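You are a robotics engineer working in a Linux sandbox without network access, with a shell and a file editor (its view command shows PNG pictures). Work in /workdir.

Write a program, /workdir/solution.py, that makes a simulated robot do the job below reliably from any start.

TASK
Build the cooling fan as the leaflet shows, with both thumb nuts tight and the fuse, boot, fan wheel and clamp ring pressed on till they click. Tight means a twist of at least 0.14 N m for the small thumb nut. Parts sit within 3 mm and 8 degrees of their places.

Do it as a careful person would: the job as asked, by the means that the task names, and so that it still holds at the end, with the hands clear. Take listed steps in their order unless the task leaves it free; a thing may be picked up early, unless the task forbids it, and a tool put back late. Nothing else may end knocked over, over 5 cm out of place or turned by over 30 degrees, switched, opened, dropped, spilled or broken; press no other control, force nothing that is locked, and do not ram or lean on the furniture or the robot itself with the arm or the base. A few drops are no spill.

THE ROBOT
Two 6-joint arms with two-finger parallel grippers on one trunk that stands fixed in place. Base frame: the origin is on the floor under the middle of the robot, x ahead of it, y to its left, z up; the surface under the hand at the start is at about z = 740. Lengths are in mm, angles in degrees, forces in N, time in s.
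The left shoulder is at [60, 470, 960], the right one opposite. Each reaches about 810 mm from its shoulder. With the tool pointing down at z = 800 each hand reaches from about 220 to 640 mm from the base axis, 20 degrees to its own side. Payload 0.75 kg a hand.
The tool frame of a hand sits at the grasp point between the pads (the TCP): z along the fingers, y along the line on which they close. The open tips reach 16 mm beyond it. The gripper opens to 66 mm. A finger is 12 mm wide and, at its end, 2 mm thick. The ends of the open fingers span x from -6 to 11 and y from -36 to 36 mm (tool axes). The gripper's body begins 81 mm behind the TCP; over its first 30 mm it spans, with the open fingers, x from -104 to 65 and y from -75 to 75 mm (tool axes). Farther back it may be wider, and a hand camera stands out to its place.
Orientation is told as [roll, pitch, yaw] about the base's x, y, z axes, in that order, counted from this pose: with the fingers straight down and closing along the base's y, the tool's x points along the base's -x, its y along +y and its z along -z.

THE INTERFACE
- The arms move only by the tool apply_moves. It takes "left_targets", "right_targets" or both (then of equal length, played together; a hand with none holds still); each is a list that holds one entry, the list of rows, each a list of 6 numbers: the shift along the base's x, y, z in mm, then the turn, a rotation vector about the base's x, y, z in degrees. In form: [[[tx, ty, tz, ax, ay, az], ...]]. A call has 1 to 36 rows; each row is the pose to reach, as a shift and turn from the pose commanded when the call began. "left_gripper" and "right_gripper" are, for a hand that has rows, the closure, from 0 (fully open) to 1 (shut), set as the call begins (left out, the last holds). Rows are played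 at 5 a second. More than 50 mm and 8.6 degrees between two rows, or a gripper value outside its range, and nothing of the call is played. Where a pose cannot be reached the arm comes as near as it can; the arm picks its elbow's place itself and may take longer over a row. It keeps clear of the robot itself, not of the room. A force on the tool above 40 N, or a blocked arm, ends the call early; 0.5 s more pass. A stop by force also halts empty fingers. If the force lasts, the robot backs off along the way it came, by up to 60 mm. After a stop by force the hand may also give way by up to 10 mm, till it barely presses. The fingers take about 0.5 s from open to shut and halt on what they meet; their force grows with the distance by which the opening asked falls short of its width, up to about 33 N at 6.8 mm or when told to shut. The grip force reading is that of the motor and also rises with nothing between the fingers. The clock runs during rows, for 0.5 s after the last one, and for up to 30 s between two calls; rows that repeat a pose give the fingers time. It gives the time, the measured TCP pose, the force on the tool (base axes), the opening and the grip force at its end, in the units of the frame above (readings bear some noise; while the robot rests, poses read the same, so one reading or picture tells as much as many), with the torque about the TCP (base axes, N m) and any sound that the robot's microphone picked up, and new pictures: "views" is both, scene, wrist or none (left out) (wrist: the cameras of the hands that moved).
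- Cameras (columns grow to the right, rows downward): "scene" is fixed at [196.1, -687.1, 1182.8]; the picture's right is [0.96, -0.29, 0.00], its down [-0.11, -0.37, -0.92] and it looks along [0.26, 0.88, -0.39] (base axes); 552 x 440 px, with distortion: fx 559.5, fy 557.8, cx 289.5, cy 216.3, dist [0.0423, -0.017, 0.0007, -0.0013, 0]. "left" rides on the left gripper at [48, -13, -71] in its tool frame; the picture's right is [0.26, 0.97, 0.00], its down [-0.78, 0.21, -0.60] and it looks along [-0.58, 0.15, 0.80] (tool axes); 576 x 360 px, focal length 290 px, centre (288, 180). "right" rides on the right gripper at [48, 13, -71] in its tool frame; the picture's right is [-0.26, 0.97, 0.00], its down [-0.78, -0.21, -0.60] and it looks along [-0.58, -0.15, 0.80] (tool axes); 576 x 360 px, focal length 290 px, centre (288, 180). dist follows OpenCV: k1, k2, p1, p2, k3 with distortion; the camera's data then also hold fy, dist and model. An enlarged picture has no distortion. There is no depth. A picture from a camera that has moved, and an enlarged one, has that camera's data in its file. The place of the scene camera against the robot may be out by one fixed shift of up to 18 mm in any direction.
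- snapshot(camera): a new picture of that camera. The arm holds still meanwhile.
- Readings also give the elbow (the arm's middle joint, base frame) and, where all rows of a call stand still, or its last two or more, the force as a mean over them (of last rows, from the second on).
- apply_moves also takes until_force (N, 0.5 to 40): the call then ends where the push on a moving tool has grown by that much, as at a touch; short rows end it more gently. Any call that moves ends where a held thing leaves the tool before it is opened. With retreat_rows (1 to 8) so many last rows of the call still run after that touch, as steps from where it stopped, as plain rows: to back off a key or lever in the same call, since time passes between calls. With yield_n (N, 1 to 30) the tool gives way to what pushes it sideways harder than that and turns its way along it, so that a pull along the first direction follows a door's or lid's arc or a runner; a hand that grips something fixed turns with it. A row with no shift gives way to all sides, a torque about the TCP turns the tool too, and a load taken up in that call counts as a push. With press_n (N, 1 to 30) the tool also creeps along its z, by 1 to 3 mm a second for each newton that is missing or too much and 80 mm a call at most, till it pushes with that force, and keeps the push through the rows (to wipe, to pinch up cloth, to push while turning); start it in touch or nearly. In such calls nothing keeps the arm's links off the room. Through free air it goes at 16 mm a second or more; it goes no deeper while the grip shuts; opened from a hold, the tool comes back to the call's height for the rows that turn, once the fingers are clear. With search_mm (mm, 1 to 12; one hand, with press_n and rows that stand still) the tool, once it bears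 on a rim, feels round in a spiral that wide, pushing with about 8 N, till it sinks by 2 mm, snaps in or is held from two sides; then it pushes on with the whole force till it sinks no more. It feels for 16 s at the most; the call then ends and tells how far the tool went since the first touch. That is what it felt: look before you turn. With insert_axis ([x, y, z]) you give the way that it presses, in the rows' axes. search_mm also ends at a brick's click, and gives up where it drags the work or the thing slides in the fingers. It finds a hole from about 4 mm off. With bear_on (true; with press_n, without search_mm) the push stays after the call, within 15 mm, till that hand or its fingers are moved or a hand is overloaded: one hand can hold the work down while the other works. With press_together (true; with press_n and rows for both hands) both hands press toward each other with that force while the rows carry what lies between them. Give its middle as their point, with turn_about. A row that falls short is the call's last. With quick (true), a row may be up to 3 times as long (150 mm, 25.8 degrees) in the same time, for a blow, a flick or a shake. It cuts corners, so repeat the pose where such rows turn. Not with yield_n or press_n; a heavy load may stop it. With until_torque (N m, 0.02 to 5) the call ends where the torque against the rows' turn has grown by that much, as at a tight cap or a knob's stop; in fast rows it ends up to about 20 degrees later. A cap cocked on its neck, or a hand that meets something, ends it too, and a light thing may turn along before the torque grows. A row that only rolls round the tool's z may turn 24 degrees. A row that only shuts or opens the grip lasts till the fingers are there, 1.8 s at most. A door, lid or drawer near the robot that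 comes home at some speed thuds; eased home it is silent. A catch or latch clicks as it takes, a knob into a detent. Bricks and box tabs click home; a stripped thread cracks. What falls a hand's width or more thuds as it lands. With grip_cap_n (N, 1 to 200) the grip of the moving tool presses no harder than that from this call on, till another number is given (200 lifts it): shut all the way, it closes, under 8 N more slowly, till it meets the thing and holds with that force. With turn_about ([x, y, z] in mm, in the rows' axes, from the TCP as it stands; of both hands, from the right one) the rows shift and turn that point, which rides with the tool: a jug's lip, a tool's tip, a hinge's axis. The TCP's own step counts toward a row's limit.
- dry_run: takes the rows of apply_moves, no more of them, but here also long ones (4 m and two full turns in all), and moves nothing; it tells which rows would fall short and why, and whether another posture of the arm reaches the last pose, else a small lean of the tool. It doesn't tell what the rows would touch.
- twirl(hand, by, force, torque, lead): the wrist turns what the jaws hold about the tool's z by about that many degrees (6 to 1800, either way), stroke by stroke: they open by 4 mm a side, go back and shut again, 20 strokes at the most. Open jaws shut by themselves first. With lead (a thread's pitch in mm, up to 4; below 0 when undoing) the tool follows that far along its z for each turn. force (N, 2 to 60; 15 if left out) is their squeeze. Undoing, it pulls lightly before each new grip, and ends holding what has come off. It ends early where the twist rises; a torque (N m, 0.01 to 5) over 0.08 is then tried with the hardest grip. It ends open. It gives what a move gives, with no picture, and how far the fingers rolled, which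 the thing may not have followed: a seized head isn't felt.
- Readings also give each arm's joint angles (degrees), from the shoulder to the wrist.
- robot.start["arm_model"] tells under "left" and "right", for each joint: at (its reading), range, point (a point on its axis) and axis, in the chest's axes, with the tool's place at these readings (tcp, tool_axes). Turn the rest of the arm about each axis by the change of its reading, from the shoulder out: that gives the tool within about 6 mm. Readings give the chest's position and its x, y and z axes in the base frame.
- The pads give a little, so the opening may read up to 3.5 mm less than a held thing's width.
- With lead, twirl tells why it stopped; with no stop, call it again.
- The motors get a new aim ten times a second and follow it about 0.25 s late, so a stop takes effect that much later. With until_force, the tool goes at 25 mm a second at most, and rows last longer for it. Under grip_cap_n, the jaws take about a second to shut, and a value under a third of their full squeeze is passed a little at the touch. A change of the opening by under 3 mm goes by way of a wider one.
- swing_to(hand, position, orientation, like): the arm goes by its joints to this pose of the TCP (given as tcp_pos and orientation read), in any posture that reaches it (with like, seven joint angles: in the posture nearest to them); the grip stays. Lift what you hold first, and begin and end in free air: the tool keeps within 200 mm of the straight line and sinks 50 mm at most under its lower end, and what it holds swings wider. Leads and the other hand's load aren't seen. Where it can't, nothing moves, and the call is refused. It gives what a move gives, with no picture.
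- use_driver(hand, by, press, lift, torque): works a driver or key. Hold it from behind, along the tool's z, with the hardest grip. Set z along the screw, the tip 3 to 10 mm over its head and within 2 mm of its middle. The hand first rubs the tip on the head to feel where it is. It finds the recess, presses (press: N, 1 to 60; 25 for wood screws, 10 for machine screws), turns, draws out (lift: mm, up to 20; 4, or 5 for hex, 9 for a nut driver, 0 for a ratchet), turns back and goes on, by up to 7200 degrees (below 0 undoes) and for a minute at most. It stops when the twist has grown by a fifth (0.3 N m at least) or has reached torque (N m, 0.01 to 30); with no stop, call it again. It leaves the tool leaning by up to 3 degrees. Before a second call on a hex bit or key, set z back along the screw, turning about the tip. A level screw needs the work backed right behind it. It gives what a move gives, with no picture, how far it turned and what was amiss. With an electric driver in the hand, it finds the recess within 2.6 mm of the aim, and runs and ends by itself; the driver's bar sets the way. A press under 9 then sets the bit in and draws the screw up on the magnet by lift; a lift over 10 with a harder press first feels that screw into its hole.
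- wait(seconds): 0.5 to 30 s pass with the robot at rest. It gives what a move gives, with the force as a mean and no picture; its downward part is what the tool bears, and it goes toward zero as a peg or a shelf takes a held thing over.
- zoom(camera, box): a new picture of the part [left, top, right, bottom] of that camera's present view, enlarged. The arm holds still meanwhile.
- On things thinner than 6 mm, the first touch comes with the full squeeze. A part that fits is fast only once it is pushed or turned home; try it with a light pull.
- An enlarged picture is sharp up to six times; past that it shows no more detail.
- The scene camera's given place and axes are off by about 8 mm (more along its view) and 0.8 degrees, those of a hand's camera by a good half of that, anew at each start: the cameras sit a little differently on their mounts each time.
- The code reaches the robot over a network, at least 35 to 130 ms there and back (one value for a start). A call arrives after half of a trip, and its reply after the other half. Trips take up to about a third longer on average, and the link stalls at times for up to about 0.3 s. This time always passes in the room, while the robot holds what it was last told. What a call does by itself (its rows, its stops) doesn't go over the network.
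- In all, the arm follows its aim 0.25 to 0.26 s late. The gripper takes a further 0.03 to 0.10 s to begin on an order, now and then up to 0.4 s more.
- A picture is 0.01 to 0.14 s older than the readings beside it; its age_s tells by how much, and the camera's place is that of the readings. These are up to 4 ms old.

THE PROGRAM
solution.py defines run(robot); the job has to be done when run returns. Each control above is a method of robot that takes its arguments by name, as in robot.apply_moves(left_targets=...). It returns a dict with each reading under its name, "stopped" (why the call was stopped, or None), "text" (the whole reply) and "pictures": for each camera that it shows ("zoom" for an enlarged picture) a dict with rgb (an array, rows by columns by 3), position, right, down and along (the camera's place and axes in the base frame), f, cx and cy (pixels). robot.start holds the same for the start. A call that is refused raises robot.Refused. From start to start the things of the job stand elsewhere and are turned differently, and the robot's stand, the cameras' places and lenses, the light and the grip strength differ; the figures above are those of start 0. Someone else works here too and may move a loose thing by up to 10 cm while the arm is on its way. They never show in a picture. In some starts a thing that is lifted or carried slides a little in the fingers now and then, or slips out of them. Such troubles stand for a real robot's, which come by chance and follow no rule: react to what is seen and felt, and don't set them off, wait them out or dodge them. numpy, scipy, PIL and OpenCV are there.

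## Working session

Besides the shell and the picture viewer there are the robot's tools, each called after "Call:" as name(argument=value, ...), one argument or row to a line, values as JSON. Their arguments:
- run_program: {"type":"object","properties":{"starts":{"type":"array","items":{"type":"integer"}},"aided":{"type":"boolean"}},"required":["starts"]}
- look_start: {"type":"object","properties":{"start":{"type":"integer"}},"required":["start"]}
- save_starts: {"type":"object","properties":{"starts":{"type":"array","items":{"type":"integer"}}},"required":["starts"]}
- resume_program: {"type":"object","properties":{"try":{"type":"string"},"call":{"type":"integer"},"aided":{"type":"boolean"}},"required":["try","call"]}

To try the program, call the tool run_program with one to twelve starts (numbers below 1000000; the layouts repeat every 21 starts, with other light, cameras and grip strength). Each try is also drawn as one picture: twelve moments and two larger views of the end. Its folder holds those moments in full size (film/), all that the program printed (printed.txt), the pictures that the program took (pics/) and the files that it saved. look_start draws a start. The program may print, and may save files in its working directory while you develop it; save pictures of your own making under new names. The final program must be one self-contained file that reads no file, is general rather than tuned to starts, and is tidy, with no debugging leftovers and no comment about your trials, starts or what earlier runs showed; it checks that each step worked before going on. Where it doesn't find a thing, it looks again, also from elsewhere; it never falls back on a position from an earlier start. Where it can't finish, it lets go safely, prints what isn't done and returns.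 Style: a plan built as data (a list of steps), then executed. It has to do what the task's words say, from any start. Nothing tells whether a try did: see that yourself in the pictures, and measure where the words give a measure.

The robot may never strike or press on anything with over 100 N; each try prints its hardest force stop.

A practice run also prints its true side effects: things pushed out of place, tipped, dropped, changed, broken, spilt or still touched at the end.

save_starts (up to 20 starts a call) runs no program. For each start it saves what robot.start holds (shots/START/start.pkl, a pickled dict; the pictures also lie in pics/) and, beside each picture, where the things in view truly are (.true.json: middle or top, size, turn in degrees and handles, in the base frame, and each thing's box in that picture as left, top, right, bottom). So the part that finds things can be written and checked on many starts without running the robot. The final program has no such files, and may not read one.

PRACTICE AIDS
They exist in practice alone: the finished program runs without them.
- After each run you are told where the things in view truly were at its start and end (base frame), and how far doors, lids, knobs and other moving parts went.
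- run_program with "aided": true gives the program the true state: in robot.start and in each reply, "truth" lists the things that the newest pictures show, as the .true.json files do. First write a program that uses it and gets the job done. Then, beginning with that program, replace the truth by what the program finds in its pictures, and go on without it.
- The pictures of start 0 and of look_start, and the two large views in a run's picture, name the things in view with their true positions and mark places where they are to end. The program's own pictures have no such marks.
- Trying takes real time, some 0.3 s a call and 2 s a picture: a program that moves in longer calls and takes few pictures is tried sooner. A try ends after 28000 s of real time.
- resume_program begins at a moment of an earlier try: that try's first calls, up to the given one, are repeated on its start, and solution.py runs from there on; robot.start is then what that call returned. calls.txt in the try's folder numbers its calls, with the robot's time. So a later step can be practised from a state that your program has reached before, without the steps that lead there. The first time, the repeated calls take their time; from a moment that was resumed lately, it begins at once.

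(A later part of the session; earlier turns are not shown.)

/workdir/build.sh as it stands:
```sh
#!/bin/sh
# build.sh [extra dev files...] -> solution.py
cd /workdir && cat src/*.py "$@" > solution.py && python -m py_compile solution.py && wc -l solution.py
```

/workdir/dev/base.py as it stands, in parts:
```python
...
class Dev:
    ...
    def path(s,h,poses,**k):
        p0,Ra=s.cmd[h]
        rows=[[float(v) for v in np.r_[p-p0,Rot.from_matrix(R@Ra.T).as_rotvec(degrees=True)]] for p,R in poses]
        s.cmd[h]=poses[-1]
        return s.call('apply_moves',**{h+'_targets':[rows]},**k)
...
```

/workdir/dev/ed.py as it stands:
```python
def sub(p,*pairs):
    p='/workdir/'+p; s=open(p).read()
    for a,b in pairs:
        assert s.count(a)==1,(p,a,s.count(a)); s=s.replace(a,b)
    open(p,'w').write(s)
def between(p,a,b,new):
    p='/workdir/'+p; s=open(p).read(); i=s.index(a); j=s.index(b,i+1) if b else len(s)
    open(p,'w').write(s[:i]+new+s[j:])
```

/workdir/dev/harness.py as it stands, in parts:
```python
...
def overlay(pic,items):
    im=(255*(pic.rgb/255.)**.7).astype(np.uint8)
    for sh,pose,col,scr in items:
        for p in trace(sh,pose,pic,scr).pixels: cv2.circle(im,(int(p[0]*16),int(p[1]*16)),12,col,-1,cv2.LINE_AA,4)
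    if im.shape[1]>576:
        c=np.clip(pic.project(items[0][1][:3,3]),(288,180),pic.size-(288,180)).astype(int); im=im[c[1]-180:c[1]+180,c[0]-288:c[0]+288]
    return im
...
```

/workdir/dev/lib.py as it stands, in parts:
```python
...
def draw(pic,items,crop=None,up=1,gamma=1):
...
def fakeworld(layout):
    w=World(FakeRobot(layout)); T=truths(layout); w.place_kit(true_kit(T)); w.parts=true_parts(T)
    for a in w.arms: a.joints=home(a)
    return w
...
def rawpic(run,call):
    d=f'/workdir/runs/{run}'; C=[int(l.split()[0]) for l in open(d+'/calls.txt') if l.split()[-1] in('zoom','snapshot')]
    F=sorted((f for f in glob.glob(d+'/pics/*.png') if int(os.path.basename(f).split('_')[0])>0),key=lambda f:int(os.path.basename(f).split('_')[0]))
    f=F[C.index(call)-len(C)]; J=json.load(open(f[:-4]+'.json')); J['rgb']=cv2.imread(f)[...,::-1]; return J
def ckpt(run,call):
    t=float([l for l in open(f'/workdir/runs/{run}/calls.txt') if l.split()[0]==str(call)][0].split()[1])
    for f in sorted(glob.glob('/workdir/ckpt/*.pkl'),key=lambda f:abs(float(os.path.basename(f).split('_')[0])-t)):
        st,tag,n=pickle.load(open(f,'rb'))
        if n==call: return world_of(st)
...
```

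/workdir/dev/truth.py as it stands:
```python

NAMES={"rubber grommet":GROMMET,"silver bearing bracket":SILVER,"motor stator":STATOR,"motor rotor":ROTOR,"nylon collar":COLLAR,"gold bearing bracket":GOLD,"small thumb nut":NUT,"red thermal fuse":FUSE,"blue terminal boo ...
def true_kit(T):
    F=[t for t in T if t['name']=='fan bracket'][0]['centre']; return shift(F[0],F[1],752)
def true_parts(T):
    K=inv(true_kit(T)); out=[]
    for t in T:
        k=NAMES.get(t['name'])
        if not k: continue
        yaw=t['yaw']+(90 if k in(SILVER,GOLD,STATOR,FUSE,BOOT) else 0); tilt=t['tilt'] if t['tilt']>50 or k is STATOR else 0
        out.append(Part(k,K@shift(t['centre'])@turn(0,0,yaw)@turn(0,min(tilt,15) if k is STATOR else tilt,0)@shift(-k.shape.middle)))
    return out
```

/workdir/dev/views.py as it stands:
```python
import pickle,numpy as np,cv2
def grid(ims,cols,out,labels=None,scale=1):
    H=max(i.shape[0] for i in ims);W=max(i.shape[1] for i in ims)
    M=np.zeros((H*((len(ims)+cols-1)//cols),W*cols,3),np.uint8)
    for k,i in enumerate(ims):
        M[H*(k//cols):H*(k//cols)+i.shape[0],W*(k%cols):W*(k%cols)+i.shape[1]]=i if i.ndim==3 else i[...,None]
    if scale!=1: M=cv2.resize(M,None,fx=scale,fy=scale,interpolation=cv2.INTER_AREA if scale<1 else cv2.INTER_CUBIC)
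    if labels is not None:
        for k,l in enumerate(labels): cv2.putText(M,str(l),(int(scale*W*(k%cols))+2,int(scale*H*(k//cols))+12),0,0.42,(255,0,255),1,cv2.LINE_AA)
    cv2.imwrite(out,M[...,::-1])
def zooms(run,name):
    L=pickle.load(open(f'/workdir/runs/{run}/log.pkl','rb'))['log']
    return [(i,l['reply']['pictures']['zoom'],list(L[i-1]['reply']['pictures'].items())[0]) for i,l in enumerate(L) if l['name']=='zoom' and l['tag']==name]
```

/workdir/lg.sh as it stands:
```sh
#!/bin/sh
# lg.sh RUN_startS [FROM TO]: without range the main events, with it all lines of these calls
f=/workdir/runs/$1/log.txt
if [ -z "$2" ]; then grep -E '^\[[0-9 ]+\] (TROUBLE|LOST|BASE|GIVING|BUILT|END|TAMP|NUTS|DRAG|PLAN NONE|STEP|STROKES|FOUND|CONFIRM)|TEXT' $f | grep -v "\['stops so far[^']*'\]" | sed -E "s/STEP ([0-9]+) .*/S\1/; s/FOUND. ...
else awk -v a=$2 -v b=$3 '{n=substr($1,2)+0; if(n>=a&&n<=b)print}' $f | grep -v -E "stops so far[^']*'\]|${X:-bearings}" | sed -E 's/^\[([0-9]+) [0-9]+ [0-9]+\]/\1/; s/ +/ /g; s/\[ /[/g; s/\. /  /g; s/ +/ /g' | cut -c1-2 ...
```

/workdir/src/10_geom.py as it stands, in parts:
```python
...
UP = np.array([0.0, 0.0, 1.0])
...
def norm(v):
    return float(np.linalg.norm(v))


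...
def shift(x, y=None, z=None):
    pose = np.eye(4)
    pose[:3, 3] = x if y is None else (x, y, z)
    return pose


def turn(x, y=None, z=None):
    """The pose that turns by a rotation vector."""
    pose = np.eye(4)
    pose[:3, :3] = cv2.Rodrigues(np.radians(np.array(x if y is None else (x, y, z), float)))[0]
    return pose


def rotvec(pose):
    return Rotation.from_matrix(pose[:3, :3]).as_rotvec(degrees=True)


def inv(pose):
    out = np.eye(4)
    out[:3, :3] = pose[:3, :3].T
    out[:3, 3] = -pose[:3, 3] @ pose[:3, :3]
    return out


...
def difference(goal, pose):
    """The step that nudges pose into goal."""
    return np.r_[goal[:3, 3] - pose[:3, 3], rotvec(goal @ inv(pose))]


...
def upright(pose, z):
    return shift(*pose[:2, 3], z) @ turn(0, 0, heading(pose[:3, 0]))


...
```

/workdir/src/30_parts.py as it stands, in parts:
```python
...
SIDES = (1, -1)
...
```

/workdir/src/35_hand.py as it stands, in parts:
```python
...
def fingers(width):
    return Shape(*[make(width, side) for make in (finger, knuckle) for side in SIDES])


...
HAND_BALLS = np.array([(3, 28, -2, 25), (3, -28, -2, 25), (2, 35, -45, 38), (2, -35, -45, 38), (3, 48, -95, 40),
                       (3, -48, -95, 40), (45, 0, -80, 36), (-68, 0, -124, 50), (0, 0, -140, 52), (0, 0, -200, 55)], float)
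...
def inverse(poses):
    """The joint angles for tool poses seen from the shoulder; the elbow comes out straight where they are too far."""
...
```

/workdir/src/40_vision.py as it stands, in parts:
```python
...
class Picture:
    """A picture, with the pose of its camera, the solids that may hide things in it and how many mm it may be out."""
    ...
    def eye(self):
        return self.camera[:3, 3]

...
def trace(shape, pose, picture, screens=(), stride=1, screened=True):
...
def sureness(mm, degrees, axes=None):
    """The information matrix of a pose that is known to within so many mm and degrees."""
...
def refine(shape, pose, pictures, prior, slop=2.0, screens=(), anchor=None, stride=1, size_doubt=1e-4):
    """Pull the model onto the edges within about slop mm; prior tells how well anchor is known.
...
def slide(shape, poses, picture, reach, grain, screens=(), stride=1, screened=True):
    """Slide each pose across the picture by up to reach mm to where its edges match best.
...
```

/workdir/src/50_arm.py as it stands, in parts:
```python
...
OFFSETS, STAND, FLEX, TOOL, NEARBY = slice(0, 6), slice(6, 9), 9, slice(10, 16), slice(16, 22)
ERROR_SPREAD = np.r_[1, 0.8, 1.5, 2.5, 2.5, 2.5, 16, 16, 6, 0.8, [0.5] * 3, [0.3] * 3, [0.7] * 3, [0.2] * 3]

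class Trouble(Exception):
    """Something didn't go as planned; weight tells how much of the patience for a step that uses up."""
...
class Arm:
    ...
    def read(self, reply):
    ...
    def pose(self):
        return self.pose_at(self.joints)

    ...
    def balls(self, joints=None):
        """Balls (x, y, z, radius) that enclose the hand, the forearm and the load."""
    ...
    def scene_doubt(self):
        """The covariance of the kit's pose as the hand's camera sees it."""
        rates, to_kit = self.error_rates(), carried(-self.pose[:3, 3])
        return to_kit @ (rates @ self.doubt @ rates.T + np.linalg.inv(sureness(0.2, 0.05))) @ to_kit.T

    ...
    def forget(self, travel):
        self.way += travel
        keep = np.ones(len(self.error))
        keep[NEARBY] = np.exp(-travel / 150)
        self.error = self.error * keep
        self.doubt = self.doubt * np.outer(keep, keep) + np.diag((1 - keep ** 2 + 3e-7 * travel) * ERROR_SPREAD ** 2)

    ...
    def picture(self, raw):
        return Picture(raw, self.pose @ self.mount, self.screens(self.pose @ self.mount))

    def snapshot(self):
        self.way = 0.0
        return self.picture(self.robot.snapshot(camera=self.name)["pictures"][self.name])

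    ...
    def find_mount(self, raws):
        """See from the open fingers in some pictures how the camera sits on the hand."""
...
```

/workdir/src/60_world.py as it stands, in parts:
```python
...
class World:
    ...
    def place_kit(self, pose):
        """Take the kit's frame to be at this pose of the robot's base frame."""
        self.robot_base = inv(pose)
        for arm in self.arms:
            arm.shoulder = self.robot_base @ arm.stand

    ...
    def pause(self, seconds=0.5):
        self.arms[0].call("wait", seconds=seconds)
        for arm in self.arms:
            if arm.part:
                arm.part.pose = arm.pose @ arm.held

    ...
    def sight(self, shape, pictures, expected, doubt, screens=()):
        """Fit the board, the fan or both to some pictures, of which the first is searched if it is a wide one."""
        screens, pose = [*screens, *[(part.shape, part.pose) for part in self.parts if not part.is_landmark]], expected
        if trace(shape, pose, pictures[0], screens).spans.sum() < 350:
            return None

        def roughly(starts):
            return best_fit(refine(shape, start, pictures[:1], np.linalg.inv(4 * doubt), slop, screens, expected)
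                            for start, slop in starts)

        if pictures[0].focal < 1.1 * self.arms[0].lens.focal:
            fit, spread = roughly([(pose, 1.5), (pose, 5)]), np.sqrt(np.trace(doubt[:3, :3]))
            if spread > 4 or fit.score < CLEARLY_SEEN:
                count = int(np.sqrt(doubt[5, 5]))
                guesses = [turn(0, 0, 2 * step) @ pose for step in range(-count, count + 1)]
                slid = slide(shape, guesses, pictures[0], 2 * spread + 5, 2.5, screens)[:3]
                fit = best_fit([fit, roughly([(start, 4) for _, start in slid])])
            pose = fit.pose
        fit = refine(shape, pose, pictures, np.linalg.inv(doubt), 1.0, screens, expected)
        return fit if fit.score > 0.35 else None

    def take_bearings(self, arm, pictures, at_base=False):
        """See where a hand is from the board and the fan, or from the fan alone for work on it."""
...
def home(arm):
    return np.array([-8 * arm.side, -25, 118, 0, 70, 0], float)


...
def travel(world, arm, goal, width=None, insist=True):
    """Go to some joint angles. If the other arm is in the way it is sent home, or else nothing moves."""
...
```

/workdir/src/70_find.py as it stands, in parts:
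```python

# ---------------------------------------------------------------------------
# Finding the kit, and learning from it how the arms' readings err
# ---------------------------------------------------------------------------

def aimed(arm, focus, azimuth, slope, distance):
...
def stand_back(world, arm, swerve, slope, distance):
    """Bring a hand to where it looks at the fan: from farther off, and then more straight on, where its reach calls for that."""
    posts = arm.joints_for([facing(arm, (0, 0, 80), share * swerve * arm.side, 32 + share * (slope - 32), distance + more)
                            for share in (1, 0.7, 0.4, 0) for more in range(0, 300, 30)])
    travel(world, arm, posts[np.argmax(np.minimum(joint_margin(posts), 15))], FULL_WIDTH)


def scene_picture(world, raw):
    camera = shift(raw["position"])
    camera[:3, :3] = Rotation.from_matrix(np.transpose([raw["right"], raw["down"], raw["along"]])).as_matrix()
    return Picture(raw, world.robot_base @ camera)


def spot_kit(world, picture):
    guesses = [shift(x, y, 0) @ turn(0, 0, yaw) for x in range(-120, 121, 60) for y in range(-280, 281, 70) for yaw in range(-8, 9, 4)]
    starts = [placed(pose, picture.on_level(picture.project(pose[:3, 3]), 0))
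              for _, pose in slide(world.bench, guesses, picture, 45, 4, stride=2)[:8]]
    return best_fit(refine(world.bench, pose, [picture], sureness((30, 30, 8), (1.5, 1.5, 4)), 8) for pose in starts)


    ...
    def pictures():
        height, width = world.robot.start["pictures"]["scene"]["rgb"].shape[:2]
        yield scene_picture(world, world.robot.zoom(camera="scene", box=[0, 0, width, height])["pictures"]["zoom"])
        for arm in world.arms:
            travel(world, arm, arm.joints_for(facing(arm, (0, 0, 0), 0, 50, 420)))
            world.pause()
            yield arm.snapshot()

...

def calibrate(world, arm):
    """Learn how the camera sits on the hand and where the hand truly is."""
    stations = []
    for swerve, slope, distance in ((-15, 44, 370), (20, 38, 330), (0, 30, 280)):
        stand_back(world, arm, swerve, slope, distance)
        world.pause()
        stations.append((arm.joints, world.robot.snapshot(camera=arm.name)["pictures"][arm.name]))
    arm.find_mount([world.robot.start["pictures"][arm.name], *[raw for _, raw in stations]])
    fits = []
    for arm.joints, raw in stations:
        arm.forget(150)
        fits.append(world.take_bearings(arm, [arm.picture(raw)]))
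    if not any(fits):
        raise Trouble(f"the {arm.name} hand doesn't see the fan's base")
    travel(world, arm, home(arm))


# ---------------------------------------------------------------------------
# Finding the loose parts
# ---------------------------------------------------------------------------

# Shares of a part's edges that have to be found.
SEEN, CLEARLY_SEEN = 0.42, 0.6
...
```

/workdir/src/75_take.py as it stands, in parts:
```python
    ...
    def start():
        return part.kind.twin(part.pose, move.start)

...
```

View /tmp/a.png

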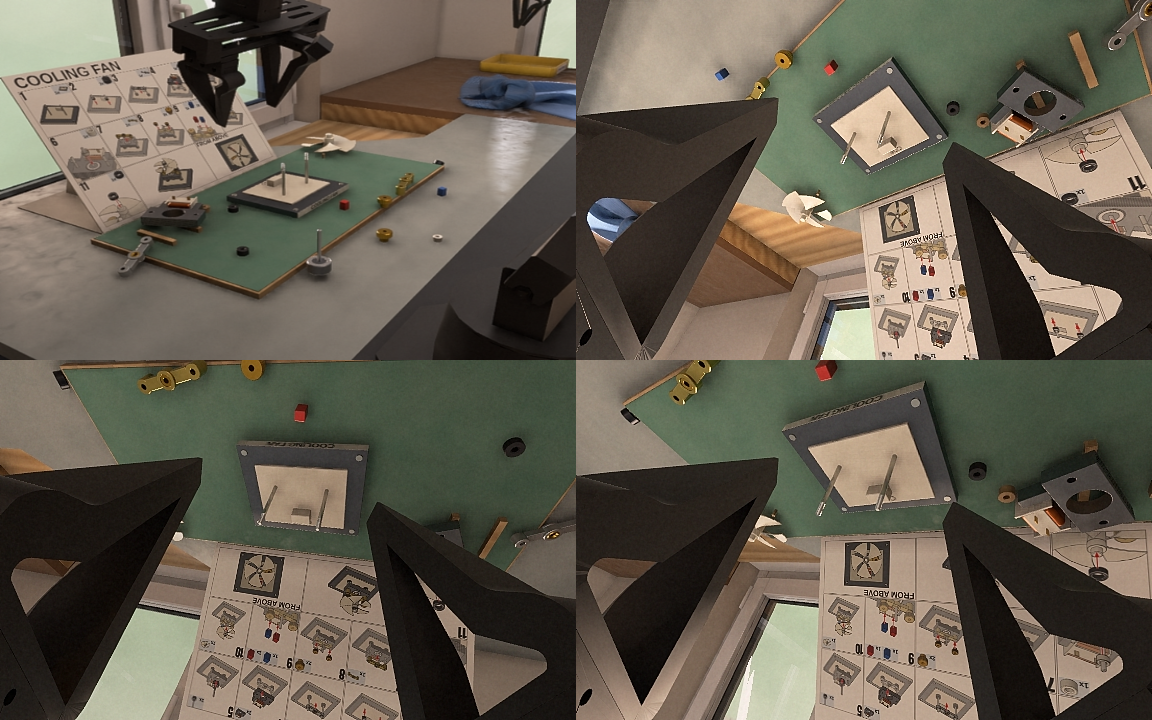

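```bash
cd /workdir/dev; export OMP_NUM_THREADS=1; grep -n "def rawpic" -A14 lib.py; grep -n "def fakeworld" -A10 lib.py | cut -c1-200; cat ../runs/041_start17/pics/007_left.json | head -c 600; echo; python - <<'EOF'
from lib import *
import pickle
w=fakeworld(17); print('true kit',inv(w.robot_base)[:3,3])
w.parts=[]; w.place_kit(shift(550,0,752))
import json
raw=json.load(open('/workdir/runs/041_start17/pics/003_zoom.json')); print(raw)
EOF
```

```text
119:def rawpic(run,call):
120-    d=f'/workdir/runs/{run}'; C=[int(l.split()[0]) for l in open(d+'/calls.txt') if l.split()[-1] in('zoom','snapshot')]
121-    F=sorted((f for f in glob.glob(d+'/pics/*.png') if int(os.path.basename(f).split('_')[0])>0),key=lambda f:int(os.path.basename(f).split('_')[0]))
122-    f=F[C.index(call)-len(C)]; J=json.load(open(f[:-4]+'.json')); J['rgb']=cv2.imread(f)[...,::-1]; return J
123-def ckpt(run,call):
124-    t=float([l for l in open(f'/workdir/runs/{run}/calls.txt') if l.split()[0]==str(call)][0].split()[1])
125-    for f in sorted(glob.glob('/workdir/ckpt/*.pkl'),key=lambda f:abs(float(os.path.basename(f).split('_')[0])-t)):
126-        st,tag,n=pickle.load(open(f,'rb'))
127-        if n==call: return world_of(st)
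128-def survey(run,n=None):
129-    D=pickle.load(open(sorted(glob.glob(f'/workdir/runs/{run}/survey{n or "*"}.pkl'),key=os.path.getmtime)[0],'rb')); P=[]; w=world_of(D['state'])
130-    for d in D['pics']:
131-        p=unslim(d); side=1 if (inv(d['scr'][0])@d['camera'])[1,3]<0 else -1; p.screens=[(fingers(66.0),d['scr'][0]),(hand_shape(66.0,-side),d['scr'][1])]; P.append(p)
132-    return w,P
133-def crops(items,mm=16,size=300,cols=4,gamma=.6,k=0):
65:def fakeworld(layout):
66-    w=World(FakeRobot(layout)); T=truths(layout); w.place_kit(true_kit(T)); w.parts=true_parts(T)
67-    for a in w.arms: a.joints=home(a)
68-    return w
69-def unslim(d): return Picture(dict(rgb=d['rgb'],f=d['focal'],cx=d['centre'][0]+.5,cy=d['centre'][1]+.5),d['camera'])
70-def loadviews(f):
71-    pose,L=pickle.load(open(f,'rb')); return pose,[unslim(d) for d in L]
72-import inspect as _insp
73-def defaults(f): return {k:v.default for k,v in _insp.signature(f).parameters.items()}
74-def loadsurvey(s):
75-    D=pickle.load(open(sorted(glob.glob(f'/workdir/runs/*_start{s}/survey.pkl'))[-1],'rb')); P=[]
{"position": [376.6, 310.7, 1088.8], "right": [0.6964, 0.7014, -0.1517], "down": [0.5769, -0.4215, 0.6997], "along": [0.4268, -0.5748, -0.6983], "f": 289.5, "cx": 288.0, "cy": 180.0, "age_s": 0.029}
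true kit [512. 110. 752.]
{'position': [18.3, 836.8, 1221.3], 'right': [-0.8309, -0.5565, 0.0], 'down': [-0.228, 0.3405, -0.9122], 'along': [0.5076, -0.7579, -0.4098], 'f': 614.7, 'cx': 288.7, 'cy': 217.8, 'age_s': 0.079}
```

```bash
cd /workdir/dev; export OMP_NUM_THREADS=1; grep -n "def slide" -A42 ../src/40_vision.py; python - <<'EOF'
from lib import *
import pickle
w=fakeworld(17); K=inv(w.robot_base); w.parts=[]; w.place_kit(shift(550,0,752))
raw=rawpic('041_start17',3); p=scene_picture(w,raw)
fit=spot_kit(w,p); print(fit.score,(inv(w.robot_base)@fit.pose)[:3,3].round(),rotvec(fit.pose).round(1))
f2=refine(w.bench,w.robot_base@K,[p],sureness((30, 30, 8), (1.5, 1.5, 4)), 8);print(f2.score,(inv(w.robot_base)@f2.pose)[:3,3].round(),rotvec(f2.pose).round(1))
EOF
```

```text
204:def slide(shape, poses, picture, reach, grain, screens=(), stride=1, screened=True):
205-    """Slide each pose across the picture by up to reach mm to where its edges match best.
206-
207-    The match is made at about grain mm a pixel. Gives (match, pose) pairs, the best first.
208-    """
209-    results = []
210-    scale = picture.scale(poses[0][:3, 3])
211-    shrink = 2 ** (max(0, round(2 * np.log2(scale * grain))) / 2)
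212-    layers = picture.edge_field(shrink)
213-    margin = int(reach * scale / shrink) + 2
214-    for pose in poses:
215-        drawn = trace(shape, pose, picture, screens, stride, screened)
216-        near = picture.holds(drawn.pixels, -margin * shrink)
217-        if near.sum() < 6:
218-            continue
219-        cells = ((drawn.pixels[near] + 0.5) / shrink).astype(int)
220-        low, high = cells.min(0), cells.max(0) + 1
221-        angle = 2 * np.arctan2(drawn.normals[near, 1], drawn.normals[near, 0])
222-        worth = (drawn.spans * np.where(drawn.contour, 1, 0.6))[near]
223-        stamp = np.zeros((*(high - low)[::-1], 4), np.float32)
224-        np.add.at(stamp, tuple((cells - low).T[::-1]),
225-                  np.c_[np.cos(angle), np.sin(angle), np.cos(2 * angle), np.sin(2 * angle)] * worth[:, None] / worth.sum())
226-        window = cv2.warpAffine(layers, np.c_[np.eye(2), margin - low], tuple(map(int, high - low + 2 * margin)),
227-                                flags=cv2.INTER_NEAREST)
228-        _, match, _, best = cv2.minMaxLoc(cv2.matchTemplate(window, stamp, cv2.TM_CCORR))
229-        step = (np.array(best) - margin) * shrink / picture.scale(apply(pose, drawn.points[near].mean(0)))
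230-        results.append((match, shift(picture.camera[:3, :2] @ step) @ pose))
231-    return sorted(results, key=lambda result: -result[0])
232-
233-
0.6586933806403612 [536.  97. 774.] [-0.2  0.1  0.9]
0.19889108009187953 [545.  78. 732.] [0.5 0.3 1.1]
```

```bash
cd /workdir/dev; export OMP_NUM_THREADS=1; cat > cal1.py <<'EOF'
from lib import *
import json,glob,os,sys
def load(f):
    J=json.load(open(f[:-4]+'.json')); J['rgb']=cv2.imread(f)[...,::-1]; return J
def joints_of(arm,raw):
    cam=shift(raw['position']); cam[:3,:3]=Rotation.from_matrix(np.transpose([raw["right"], raw["down"], raw["along"]])).as_matrix()
    return inverse(inv(arm.stand)@cam@inv(arm.mount))
if __name__=='__main__':
    run=sys.argv[1]; L=int(run.split('start')[1])%21
    w=fakeworld(L); K=inv(w.robot_base); w.parts=[]; w.place_kit(shift(550,0,752))
    F=sorted(glob.glob(f'/workdir/runs/{run}/pics/*.png'),key=lambda f:int(os.path.basename(f).split('_')[0]))
    fit=spot_kit(w,scene_picture(w,load([f for f in F if 'zoom' in f][0]))); w.place_kit(inv(w.robot_base) @ upright(fit.pose, 0))
    ims=[]
    arm=w.arms[0]; raws=[load(f) for f in F if arm.name in f][:4]
    J=[joints_of(arm,r) for r in raws[1:]]; m0=arm.mount
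    arm.find_mount(raws); print('mount',difference(arm.mount,m0))
    for arm.joints,raw in zip(J,raws[1:]):
        arm.forget(150); b=arm.pose; p=arm.picture(raw)
        ims.append(overlay(p,[(w.bench,np.eye(4),(255,0,255),[]),(w.bench,w.robot_base@K,(0,255,255),[])]) if 'overlay' in globals() else None)
        f=w.take_bearings(arm,[p]); print(f and f.score,difference(arm.pose,b),np.sqrt(np.diag(arm.scene_doubt())))
    if ims[0] is not None: cv2.imwrite('/tmp/a.png',np.hstack(ims)[...,::-1])
EOF
grep -n "^def " lib.py | cut -c1-90 | tr '\n' ' '; python cal1.py 041_start17
```

```text
9:def rawcam(raw): 12:def draw(pic,items,crop=None,up=1,gamma=1): 25:def fitparams(make,P,free,views,prior,rounds=4,slop=1.0,pri=3.0,verbose=True,anchored=F 51:def runlog(run): return pickle.load(open(f'/workdir/runs/{run}/log.pkl','rb')) 53:def truths(s): 65:def fakeworld(layout): 69:def unslim(d): return Picture(dict(rgb=d['rgb'],f=d['focal'],cx=d['centre'][0]+.5,cy=d[ 70:def loadviews(f): 73:def defaults(f): return {k:v.default for k,v in _insp.signature(f).parameters.items()} 74:def loadsurvey(s): 80:def recs(run): 85:def unslim(d): 88:def world_of(st): 94:def loadfit(run,n): 99:def scatter(panels,cols=3,out='/tmp/a.png',W=420,H=300): 113:def lastrun(r): 119:def rawpic(run,call): 123:def ckpt(run,call): 128:def survey(run,n=None): 133:def crops(items,mm=16,size=300,cols=4,gamma=.6,k=0): 144:def fitpics(run,n): mount [  3.76  -0.19 -11.52   0.37   0.34   0.01]
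None [0. 0. 0. 0. 0. 0.] [30.66 27.63 20.54  2.61  3.03  2.72]
None [0. 0. 0. 0. 0. 0.] [25.79 27.28 21.05  2.89  2.77  2.7 ]
None [0. 0. 0. 0. 0. 0.] [25.92 22.04 20.67  2.47  3.04  2.82]
```

```bash
cd /workdir/dev; export OMP_NUM_THREADS=1; sed -n 12,24p lib.py; cat > /tmp/t.py <<'EOF'
from cal1 import *
run='041_start17'; L=17
w=fakeworld(L); K=inv(w.robot_base); w.parts=[]; w.place_kit(shift(550,0,752))
F=sorted(glob.glob(f'/workdir/runs/{run}/pics/*.png'),key=lambda f:int(os.path.basename(f).split('_')[0]))
fit=spot_kit(w,scene_picture(w,load([f for f in F if 'zoom' in f][0]))); w.place_kit(inv(w.robot_base) @ upright(fit.pose, 0))
ims=[]
arm=w.arms[0]; raws=[load(f) for f in F if arm.name in f][:4]
J=[joints_of(arm,r) for r in raws[1:]]; m0=arm.mount
arm.find_mount(raws); print('mount',difference(arm.mount,m0))
for arm.joints,raw in zip(J,raws[1:]):
    p=arm.picture(raw)
    ims.append(draw(p,[(w.bench,np.eye(4),(255,0,255)),(w.bench,w.robot_base@K,(0,255,255)),(fingers(66.0),arm.pose,(255,255,0))]))
    d=arm.scene_doubt(); spread=np.sqrt(np.trace(d[:3,:3]))
    slid=slide(w.landmarks,[turn(0,0,2*s) for s in range(-2,3)],p,2*spread+5,2.5)
    for m,s in slid[:3]:
        f=refine(w.landmarks,s,[p],np.linalg.inv(4*d),4,(),np.eye(4)); print(round(m,2),difference(s,np.eye(4)).round(),round(f.score,2),difference(f.pose,np.eye(4)).round(1))
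cv2.imwrite('/tmp/a.png',np.hstack(ims)[...,::-1])
EOF
PYTHONPATH=$PYTHONPATH:. python /tmp/t.py
```

```text
def draw(pic,items,crop=None,up=1,gamma=1):
    im=(255*(pic.rgb/255.)**gamma).astype(np.uint8)
    if up!=1: im=cv2.resize(im,None,fx=up,fy=up,interpolation=cv2.INTER_CUBIC)
    px=None
    for it in items:
        sh,pose=it[:2]; col=it[2] if len(it)>2 else (255,0,255)
        d=trace(sh,pose,pic,it[3] if len(it)>3 else ())
        P=(d.pixels+.5)*up-.5
        if px is None and len(P): px=P
        for p in P: cv2.circle(im,(int(p[0]*16),int(p[1]*16)),10,col,-1,cv2.LINE_AA,4)
    if crop and px is not None:
        c=((px.min(0)+px.max(0))/2); im=cv2.getRectSubPix(im,crop,(float(int(c[0]))+.5,float(int(c[1]))+.5))
    return im
mount [  3.76  -0.19 -11.52   0.37   0.34   0.01]
0.33 [  7.  27. -18.   0.   0.  -4.] 0.32 [  4.4  27.  -11.3   2.2   2.1  -3.3]
0.32 [-16.  19. -25.   0.   0.  -2.] 0.28 [-15.9  20.6 -24.3  -0.5  -1.2  -2.1]
0.31 [-15.  19. -25.   0.   0.   0.] 0.28 [-15.5  20.4 -25.1  -0.8  -0.7  -1.6]
0.3 [ 50. -37.  77.   0.   0.   0.] 0.2 [ 46.6 -37.   80.1   0.3   0.7   0.7]
0.27 [ 46. -40.  73.   0.   0.   2.] 0.17 [ 48.4 -37.1  74.4   0.2  -1.7   2.1]
0.27 [ 50. -37.  77.   0.   0.  -2.] 0.23 [ 41.8 -36.9  83.9  -0.4   1.8  -1.6]
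0.25 [-19.   3. -28.   0.   0.  -4.] 0.23 [-18.3   3.5 -23.4  -0.9   0.6  -4.5]
0.23 [-14.   2. -20.   0.   0.   0.] 0.23 [-13.9   3.4 -21.   -2.3  -2.3  -1.7]
0.23 [-16.   2. -24.   0.   0.  -2.] 0.22 [-17.1   3.8 -22.2  -0.9   0.6  -3.6]
```

View /tmp/a.png

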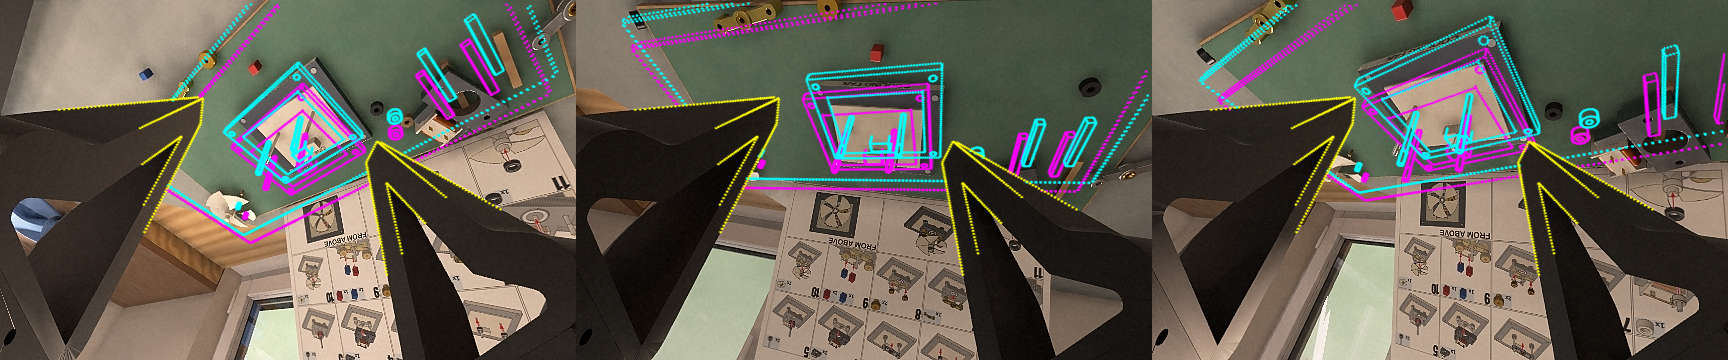

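```bash
cd /workdir; python - <<'EOF'
exec(open('/workdir/dev/ed.py').read())
sub('src/60_world.py',('''                count = int(np.sqrt(doubt[5, 5]))
                guesses = [turn(0, 0, 2 * step) @ pose for step in range(-count, count + 1)]
                slid = slide(shape, guesses, pictures[0], 2 * spread + 5, 2.5, screens)[:3]
''','''                count = int(2.4 * np.sqrt(doubt[5, 5]))
                guesses = [turn(2 * side * step * axis) @ pose for step in range(1, count + 1) for side in SIDES
                           for axis in (UP, pictures[0].camera[:3, 2])]
                slid = slide(shape, [pose, *guesses], pictures[0], 2 * spread + 5, 2.5, screens)[:2 + count]
'''))
EOF
./build.sh dev/truth.py dev/harness.py; cd dev; export OMP_NUM_THREADS=1; python - <<'EOF'
s=open('cal1.py').read()
s=s[:s.index("if __name__")]+'''if __name__=='__main__':
  import time
  for run in sys.argv[1:]:
    L=int(run.split('start')[1])%21
    w=fakeworld(L); K=inv(w.robot_base); w.parts=[]; w.place_kit(shift(550,0,752))
    F=sorted(glob.glob(f'/workdir/runs/{run}/pics/*.png'),key=lambda f:int(os.path.basename(f).split('_')[0]))
    fit=spot_kit(w,scene_picture(w,load([f for f in F if 'zoom' in f][0]))); w.place_kit(inv(w.robot_base) @ upright(fit.pose, 0))
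    out='%s kit %.2f %s'%(run,fit.score,(w.robot_base@K)[:2,3].round()); t=time.time()
    for arm in w.arms:
        raws=[load(f) for f in F if arm.name in os.path.basename(f)][:4]
        if len(raws)<4: continue
        arm.lens=Picture(raws[0],arm.mount)
        J=[joints_of(arm,r) for r in raws[1:]]; m0=arm.mount
        arm.find_mount(raws); out+=' | m%s'%difference(arm.mount,m0)[:3].round()
        for arm.joints,raw in zip(J,raws[1:]):
            arm.forget(150); b=arm.pose; p=arm.picture(raw)
            f=w.take_bearings(arm,[p]); out+=' %.2f'%(f.score if f else 0)
        out+=' %s %s'%(arm.error[:6].round(1),arm.error[6:9].round()); arm.joints=home(arm)
    print(out.replace('. ',' ').replace('  ',' '),'%.0fs'%(time.time()-t),flush=True)
'''
open('cal1.py','w').write(s)
EOF
(python cal1.py 041_start17 041_start3 041_start18 041_start5 040_start15 039_start14 039_start16 > /tmp/p1.txt 2>&1 &  python cal1.py 038_start2 038_start32 036_start1 036_start11 035_start9 035_start7 034_start4 > /tmp/p2.txt 2>&1; wait); cat /tmp/p1.txt /tmp/p2.txt
```

```text
2905 solution.py
041_start17 kit 0.66 [-24 14.] | m[ 4 -0 -12.] 0.44 0.66 0.65 [ 3.9 0.5 -0.7 -4.3 1.8 -1.9] [ 12 -28 -3.] 2s
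041_start3 kit 0.65 [-1 6.] | m[-7 2 3.] 0.69 0.67 0.67 [-0.2 -0.2 -0.9 2.6 1.8 0.4] [ -2 -10 -8.] | m[ 6 -0 -10.] 0.66 0.63 0.68 [-0.6 -0.1 0.4 0.2 -0.7 0.7] [-10 -4 -1.] 4s
041_start18 kit 0.65 [1 0.] | m[-0 3 -7.] 0.66 0.61 0.63 [ 0.7 -0.3 -0.9 2.3 0.4 -1.6] [-13 -11 -11.] | m[ 1 -5 -4.] 0.68 0.67 0.73 [-0.5 -0.2 -0.2 -0.6 -0 -0.6] [-10  5 -4.] 4s
041_start5 kit 0.64 [-11  4.] | m[-0 -3 5.] 0.67 0.64 0.63 [-0.5 0.3 -0.6 2.2 2.3 -2.2] [15 -6 1.] | m[ 1 -2 3.] 0.71 0.67 0.65 [-0.2 0.1 -0.5 -0.7 -0.3 2 ] [ 4 -1 -2.] 3s
040_start15 kit 0.53 [ -1 -14.] | m[-5 -3 3.] 0.66 0.61 0.69 [ 2 -0 -0.5 -2.2 0.6 3 ] [-11 10 -6.] | m[ 4 1 -5.] 0.72 0.63 0.68 [ 0.1 -0.3 0.2 -1.9 -1.3 -0.8] [-10 19 -6.] 3s
039_start14 kit 0.63 [-5 -6.] | m[ 9 -2 -7.] 0.68 0.63 0.64 [ 1.5 -0  0  0.3 0.9 2.1] [-7 -5 -2.] | m[ 0 2 -2.] 0.68 0.59 0.65 [-0.1 -0.5 0.3 -0 -0.3 1.4] [ 3 6 -8.] 4s
039_start16 kit 0.61 [-7 -0.] | m[ 1 -3 -4.] 0.68 0.62 0.65 [ 0  0.1 -0.6 -2.7 -0.7 3.5] [5 7 1.] | m[-2 -0 -2.] 0.71 0.67 0.68 [-0.7 0.1 -1.3 2.7 -0 -1 ] [ 4 -5 6.] 5s
038_start2 kit 0.63 [-6 -4.] | m[3 2 5.] 0.69 0.64 0.67 [ 0.3 -0.3 -1.4 1.2 -2.9 -2.8] [-17  0 -12.] | m[ 2 -3 -6.] 0.77 0.66 0.70 [-1.5 -0.5 0.1 2.5 0.2 -1.1] [-1 9 -7.] 4s
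038_start32 kit 0.62 [ 8 16.] | m[-3 3 3.] 0.73 0.69 0.70 [ 0.1 -0.2 -0.2 2 -0.8 -1.6] [-19 -19 -8.] | m[-4 0 14.] 0.70 0.65 0.73 [-1.2 -0.1 -0.1 -0.2 0.2 -0.5] [-20 -6 -5.] 4s
036_start1 kit 0.65 [10 -3.] | m[ 1 -3 3.] 0.60 0.61 0.63 [ 0.8 0.2 -0.7 2.6 -0.8 1.6] [-27 -9  5.] | m[-2 -1 7.] 0.70 0.67 0.63 [-1.2 0 -0.6 0.4 1.2 0.2] [-13  8 -0.] 4s
036_start11 kit 0.40 [-6 2.] | m[0 7 1.] 0.72 0.74 0.68 [ 0.4 -0.2 0.3 2.2 -1.2 -1.3] [-4 -9 -7.] | m[ 0 -1 -1.] 0.70 0.66 0.72 [-1.4 -0.2 -0.1 -0.1 0.2 -0.5] [-8 8 -6.] 4s
035_start9 kit 0.62 [ 8 -1.] | m[-9 -1 3.] 0.67 0.61 0.66 [-1  0.4 -0.1 2.7 0.8 -0.2] [-5 -0 5.] | m[ 5 0 -5.] 0.70 0.66 0.70 [-0.6 -0.5 -0  3 -0.2 -1.5] [-7 -3 -3.] 4s
035_start7 kit 0.65 [12 1.] | m[ 0 0 -2.] 0.66 0.61 0.67 [ 0.6 -0.6 0.3 -0.4 1.2 0.1] [-11 -3 -6.] | m[ 1 -3 0.] 0.57 0.59 0.59 [-2 -0.9 1.4 2.4 -1.1 -2.6] [-22  9 -6.] 4s
034_start4 kit 0.71 [-10  3.] | m[11 -5 -6.] 0.74 0.67 0.68 [ 0.9 -0.3 -0.3 0  0.5 -1.7] [ 2 -4 -7.] | m[-1 -3 -3.] 0.67 0.63 0.71 [-2 -0.2 0.1 3.8 0.6 -0.7] [ 2 -1 -6.] 4s
```

```bash
cd /workdir; python - <<'EOF'
exec(open('/workdir/dev/ed.py').read())
between('src/70_find.py','def calibrate(world, arm):','''

# ---------------------------------------------------------------------------
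# Finding the loose parts''','''def calibrate(world, arm):
    """Learn how the camera sits on the hand and where the hand truly is, beginning with the clearest picture."""
    stations, scores = [], []
    for swerve, slope, distance in ((-15, 44, 370), (20, 38, 330), (0, 30, 280)):
        stand_back(world, arm, swerve, slope, distance)
        world.pause()
        stations.append((arm.joints, world.robot.snapshot(camera=arm.name)["pictures"][arm.name]))
    arm.find_mount([world.robot.start["pictures"][arm.name], *[raw for _, raw in stations]])
    for arm.joints, raw in stations:
        fit = world.sight(world.landmarks, [arm.picture(raw)], np.eye(4), arm.scene_doubt())
        scores.append(fit.score if fit else 0)
    is_seen = max(scores) > 0.47
    for index in np.argsort(scores)[::-1] if is_seen else ():
        arm.joints, raw = stations[index]
        arm.forget(150)
        world.take_bearings(arm, [arm.picture(raw)])
    world.pause()
    travel(world, arm, home(arm))
    if not is_seen:
        arm.doubt *= 1.4
        raise Trouble(f"the {arm.name} hand doesn't see the fan's base", 2)
''')
sub('src/50_arm.py',("np.r_[1, 0.8, 1.5, 2.5,","np.r_[1.7, 0.8, 1.5, 2.8,"))
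EOF
grep -n "def between" -A8 dev/ed.py; sed -n 72,84p src/70_find.py;  X='bearings' N=75 ./lg.sh 041_start5 416 500 | cut -c1-180
```

```text
6:def between(p,a,b,new):
7-    p='/workdir/'+p; s=open(p).read(); i=s.index(a); j=s.index(b,i+1) if b else len(s)
8-    open(p,'w').write(s[:i]+new+s[j:])
    world.pause()
    travel(world, arm, home(arm))
    if not is_seen:
        arm.doubt *= 1.4
        raise Trouble(f"the {arm.name} hand doesn't see the fan's base", 2)


# ---------------------------------------------------------------------------
# Finding the loose parts
# ---------------------------------------------------------------------------

# Shares of a part's edges that have to be found.
SEEN, CLEARLY_SEEN = 0.42, 0.6
416 CHECKPOINT 4
416 DRAG over 1 None [0 0 0.] base [-41.6 -12.6] -10.2
416 STEP 5 put the stator on the studs
417 CHECKPOINT 5
417 PLAN stator [60 211 21.] T0 left (26, 0, 21.3) az 0 lean 35 -> [-53 -10 40.] T0 az -10 lean 35 [-52 58 48 28 49 -55.] 12.0 0.6s
418 travel left [-29 41 80 31 31 -52.] True
421 refit o036 stator sc 0.73 sh 0.72 gr -1.2 [41.7 210 10.8] tilt 1 [-0.6 -0.3] yaw -0.2 moved [-1.3 -0.7 1.6 0 -0.6 -0.3] TRUE d[-1 -0 2.] T0 Y-90 z[1 40.]
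422 glide [57.3 209.7 62.1] miss [-0.7 -0.8 -1 -0.1 0.2 0.4] F [-7 3 2.]
424 refit o037 stator sc 0.74 sh 0.83 gr -1.2 [41.7 209.9 10.3] tilt 1 [-0.6 -0.1] yaw -0.3 moved [-0 -0.1 -0.5 -0.1 -0 -0.1] TRUE d[-1 -0 2.] T0 Y-90 z[1 40.]
425 glide [61.7 209.7 47.8] miss [0.1 0.5 -1.3 -0 0.2 -0 ] F [-6 4 3.]
426 edge [68.7 210.2 32.1] [-0.2 -0.5 0.2] p0 F [-4 2 2] 51.6
427 edge [67.3 209.1 31.7] [-0.2 0.2 0.1] p0 F [-6 4 1] 51.6
428 grip 0.0 -> 37.9 6.3 moved [1.1 0.7 0.8 -0.1 -0.1 0 ]
429 grip 0.0 -> 37.6 32.5 moved [0.1 0 -0 0 0.1 0 ]
430 glide [63.8 209.8 55.1] miss [-0.4 1.3 1.2 0.2 0.1 0.3] F [2 -1 -8.]
431 glide [63.4 211.1 80.3] miss [0.1 -0.4 1.7 -0.3 -0.1 0.1] F [0 0 -9.]
434 refit o038 stator sc 0.74 sh 0.84 gr -1.1 [42 210.1 47.7] tilt 1 [-0.6 -0.1] yaw 0.2 moved [0.4 -0.1 -0.2 0.1 0 -0 ] TRUE d[-1 0 1.] T0 Y-90 z[38 78.]
435 CHECKPOINT 5
435 PLAN stator [59 210 60.] T1 left (26, 0, 21.3) az 0 lean 35 -> [-53 -10 40.] T0 az -10 lean 34 [-51 57 49 27 48 -54.] 12.0 0.1s
436 travel left [-51 53 44 24 56 -48.] True
436 travel right [23 42 65 39 70 -88.] False
436 travel right [18 37 70 39 72 -93.] False
436 travel right [22 38 59 28 81 -79.] False
436 travel right [22 24 93 43 54 -85.] False
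440 refit o039 stator sc 0.75 sh 1.00 gr -0.6 [-53.8 -12.2 104.5] tilt 1 [1.3 0.3] yaw -10.0 moved [-0.1 -0.3 -1.3 -0.1 0.9 -0.3] TRUE d[0 -0 -1.] T1 Y-100 z[96 137.]
441 edge [-54.7 -9.9 91.7] [0.5 1.1 -0.6] p0 F [4 -5 -2] 37.6
444 refit o040 stator sc 0.75 sh 0.96 gr -0.8 [-54.9 -9.7 92 ] tilt 1 [1.1 -0.4] yaw -10.8 moved [-0.1 0.2 0.6 -0.1 -0.1 0 ] TRUE d[-1 0 0.] T1 Y-101 z[83 124.]
445 edge [-54.1 -10.8 90.3] [-0 0.8 -0.5] p0 F [3 -4 -2] 37.6
446 edge [-53.3 -10.5 89.8] [-0.1 0.6 -0.3] p0 F [1 -2 0] 37.6
447 edge [-52.5 -9.3 84.1] [0 0.3 0 ] p0 F [1 -2 0] 37.6
448 edge [-52.3 -9.9 83.6] [-0.3 0.4 0.2] p0 F [-2 3 0] 37.6
449 edge [-52.2 -10.5 81 ] [-0.7 0.6 -0.1] p0 F [1 -4 1] 37.6
450 edge [-52.2 -9.8 77.8] [-0.5 0.3 0 ] p0 F [0 1 -2] 37.6
453 refit o041 stator sc 0.77 sh 0.93 gr -0.6 [-52.6 -9.8 77.2] tilt 1 [0.7 0.3] yaw -10.1 moved [-0.3 0 -0.6 0.1 0.5 0.1] TRUE d[-1 0 -1.] T0 Y-100 z[70 110.]
454 edge [-52.6 -9.9 74.5] [-0.4 0.5 0.1] p0 F [6 -6 -2] 37.6
455 edge [-52.5 -10 72 ] [-0.5 0.4 0.1] p0 F [4 -5 -1] 37.6
456 edge [-52.6 -10.1 70.6] [-0.5 0.2 0.2] p0 F [4 -5 0] 37.6
457 edge [-52.7 -10.2 69.8] [-0.6 0.2 0.1] p0 F [8 -9 -1] 37.6
458 edge [-52.7 -10.2 69.7] [-0.6 0.2 0.1] p0 F [7 -8 -1] 37.6
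459 edge [-52.7 -10.2 69.6] [-0.6 0.2 0.1] p0 F [7 -7 -2] 37.6
460 edge [-52 -10.3 67.5] [-1.1 0.3 0.3] p0 F [7 -7 4] 37.7
461 edge [-51.8 -10.3 67.3] [-0.9 -0.2 0.3] p0 F [2 -3 1] 37.6
462 edge [-51.3 -10.4 66 ] [-1.2 -0.4 0.7] p0 F [4 -3 5] 37.7
463 edge [-50.9 -10.5 65 ] [-1.4 -0.3 0.7] p0 F [-2 1 8] 37.6
464 edge [-50.9 -10.6 64.8] [-1.5 -0.2 0.7] p0 F [-5 6 9] 37.6
465 TEXT apply_moves ['left hand out of reach, approached as far as the arm can: row 3 (row 3: the arm would meet the other arm; short by 6.0 mm and 0.0 degrees)']
465 TROUBLE Stopped('the left arm was stopped: out of reach') ['carry_out', 'action', 'fit_part', 'descend', 'slide_down', 'lower', 'wiggle', 'follow', 'send']
467 glide [-29.7 -13.1 115.4] miss [-1.8 0.4 -11.3 0.7 1.3 0.3] F [-1 7 -3.]
468 glide [-31.5 -12.7 118.1] miss [-1 -0.1 -11 0.7 1.1 0.3] F [4 -1 -6.]
469 glide [-32.6 -12.8 121.2] miss [-2.1 1.2 -3.3 0.8 0.8 0.6] F [-4 8 -4.]
470 glide [-34.7 -11.6 131.8] miss [-10.6 -8.3 0.7 0.7 0.9 -1.2] F [-8 12 -4.]
471 glide [-45.3 -19.8 146.6] miss [-3.5 -1.3 -0.4 0.5 0.5 -0.2] F [-9 13 -5.]
473 CHECKPOINT 5
473 PLAN stator [-58 -15 124.] T6 left (26, 0, 21.3) az -4 lean 30 -> [-53 -10 40.] T0 az -9 lean 36 [-52 56 50 29 47 -55.] 8.0 0.1s
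474 TEXT apply_moves ['stopped in row 7 (left hand): the force on the tool passed its limit at 40 N (the readings are from after the stop); the commanded pose is now the measured o
474 TROUBLE Stopped('the left arm was stopped: stopped in row 7 (left hand): the force on the tool passed its limit at 40 N (the readings are from after the stop); the commanded po
476 glide [-38.9 -11.2 150.2] miss [1.5 -3.6 9 -0.9 -0.3 -0.1] F [-9 11 -5.]
478 CHECKPOINT 5
478 PLAN stator [-47 -10 137.] T6 left (26, 0, 21.3) az -3 lean 30 -> [-53 -10 40.] T0 az -9 lean 36 [-52 56 50 29 47 -55.] 8.0 0.1s
479 TEXT apply_moves ['stopped in row 5 (left hand): the force on the tool passed its limit at 40 N (the readings are from after the stop); the commanded pose is now the measured o
479 TROUBLE Stopped('the left arm was stopped: stopped in row 5 (left hand): the force on the tool passed its limit at 40 N (the readings are from after the stop); the commanded po
481 glide [-34.1 -10.4 133.6] miss [2.4 -3.3 1.2 -0.3 -0.3 -0.1] F [-3 3 -4.]
482 glide [-31.6 -13.7 148.8] miss [2.1 -2.4 13.4 -1 -0.7 0.4] F [-10 12 -4.]
484 CHECKPOINT 5
484 PLAN stator [-42 -7 127.] T7 left (26, 0, 21.3) az -1 lean 30 -> [-53 -10 40.] T0 az -9 lean 36 [-52 56 50 29 47 -55.] 8.0 0.1s
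485 TEXT apply_moves ['stopped in row 4 (left hand): the force on the tool passed its limit at 40 N (the readings are from after the stop); the commanded pose is now the measured o
485 TROUBLE Stopped('the left arm was stopped: stopped in row 4 (left hand): the force on the tool passed its limit at 40 N (the readings are from after the stop); the commanded po
487 glide [-35.8 -7.3 133 ] miss [1.1 -3.9 6.6 -1 -0.3 0 ] F [-8 11 -4.]
488 glide [-34.7 -11.2 153.6] miss [1.6 -3 8.3 -0.8 -0.5 0.2] F [-7 9 -4.]
490 CHECKPOINT 5
490 PLAN stator [-73 10 98.] T18 left (26, 0, 21.3) az 16 lean 26 -> [-53 -10 40.] T0 az -9 lean 36 [-52 56 50 29 47 -55.] 8.0 0.1s
491 travel left [-52 52 45 26 55 -50.] True
491 travel right [23 42 64 39 70 -88.] False
491 travel right [18 37 70 39 72 -93.] False
491 travel right [22 39 58 28 81 -79.] False
```

```bash
cd /workdir; ./build.sh dev/truth.py dev/harness.py; X='bearings|edge|glide|refit|grip' N=40 ./lg.sh 041_start5 354 416 | cut -c1-180; cd dev; export OMP_NUM_THREADS=1; python - <<'EOF'
from lib import *
for c in (402,416,435,473,478,484,490):
    w=ckpt('041_start5',c); l,r=w.arms
    a,b=l.balls(),r.balls(); D=np.linalg.norm(a[:,None,:3]-b[None,:,:3],axis=2)-a[:,None,3]-b[None,:,3]
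    print(c,l.pose[:3,3].round(),r.pose[:3,3].round(),r.joints.round(),D.min().round(),np.unravel_index(D.argmin(),D.shape),len(HAND_BALLS))
print(HAND_BALLS)
EOF
ls ../runs/041_start5/film
```

```text
2911 solution.py
354 check_seat -> 0.4024798111323342
354 STEP 4 bring the work within easy reach
355 CHECKPOINT 4
355 DRAG over 34 right [-40 -21 0.] base [-0.1 0.1] -0.1
356 travel left [-8 -25 118 0 70 0.] True
357 travel right [42 48 57 1 46 -2.] True
370 BASE MOVED [-31.1 -24.1] -13.7
371 CHECKPOINT 4
371 DRAG over 8 left [-13 11 0.] base [-31.1 -24.1] -13.7
371 PLAN thumb nut [92 -116 10.] T1 right (0, 0, 14.8) az 35 lean 40 -> [-180 0 -12.] T0 az 0 lean 40 [68 52 74 -50 50 98.] 36 0.3s
372 travel right [30 53 61 9 26 -15.] True
389 travel right [68 49 73 -47 53 94.] True
402 CHECKPOINT 4
402 DRAG over 8 left [-13 11 0.] base [-31.1 -24.1] -13.7
403 travel left [-44 47 58 -2 48 2.] True
416 CHECKPOINT 4
416 DRAG over 1 None [0 0 0.] base [-41.6 -12.6] -10.2
416 STEP 5 put the stator on the studs
402 [-222.  425.  297.] [-195.    1.   53.] [ 69.  48.  74. -48.  55.  96.] 323.0 (np.int64(3), np.int64(9)) 10
416 [-60.  31. 131.] [-196.    2.   56.] [ 70.  47.  75. -48.  55.  96.] 17.0 (np.int64(5), np.int64(7)) 10
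435 [ 64. 210.  84.] [-197.    2.   59.] [ 70.  47.  75. -48.  55.  95.] 169.0 (np.int64(9), np.int64(7)) 10
473 [-51. -17. 149.] [-197.    2.   61.] [ 70.  47.  75. -48.  55.  96.] 11.0 (np.int64(6), np.int64(7)) 10
478 [-40. -12. 162.] [-197.    2.   61.] [ 70.  47.  75. -48.  55.  96.] 22.0 (np.int64(6), np.int64(7)) 10
484 [-35.  -9. 151.] [-197.    2.   61.] [ 70.  47.  75. -48.  55.  96.] 26.0 (np.int64(6), np.int64(7)) 10
490 [-64.   3. 121.] [-198.    2.   61.] [ 70.  47.  75. -48.  55.  96.] 6.0 (np.int64(6), np.int64(7)) 10
[[   3.   28.   -2.   25.]
 [   3.  -28.   -2.   25.]
 [   2.   35.  -45.   38.]
 [   2.  -35.  -45.   38.]
 [   3.   48.  -95.   40.]
 [   3.  -48.  -95.   40.]
 [  45.    0.  -80.   36.]
 [ -68.    0. -124.   50.]
 [   0.    0. -140.   52.]
 [   0.    0. -200.   55.]]
00_0s.png
01_27s.png
02_49s.png
03_70s.png
04_122s.png
05_152s.png
06_179s.png
07_223s.png
08_278s.png
09_345s.png
10_431s.png
11_520s.png
```

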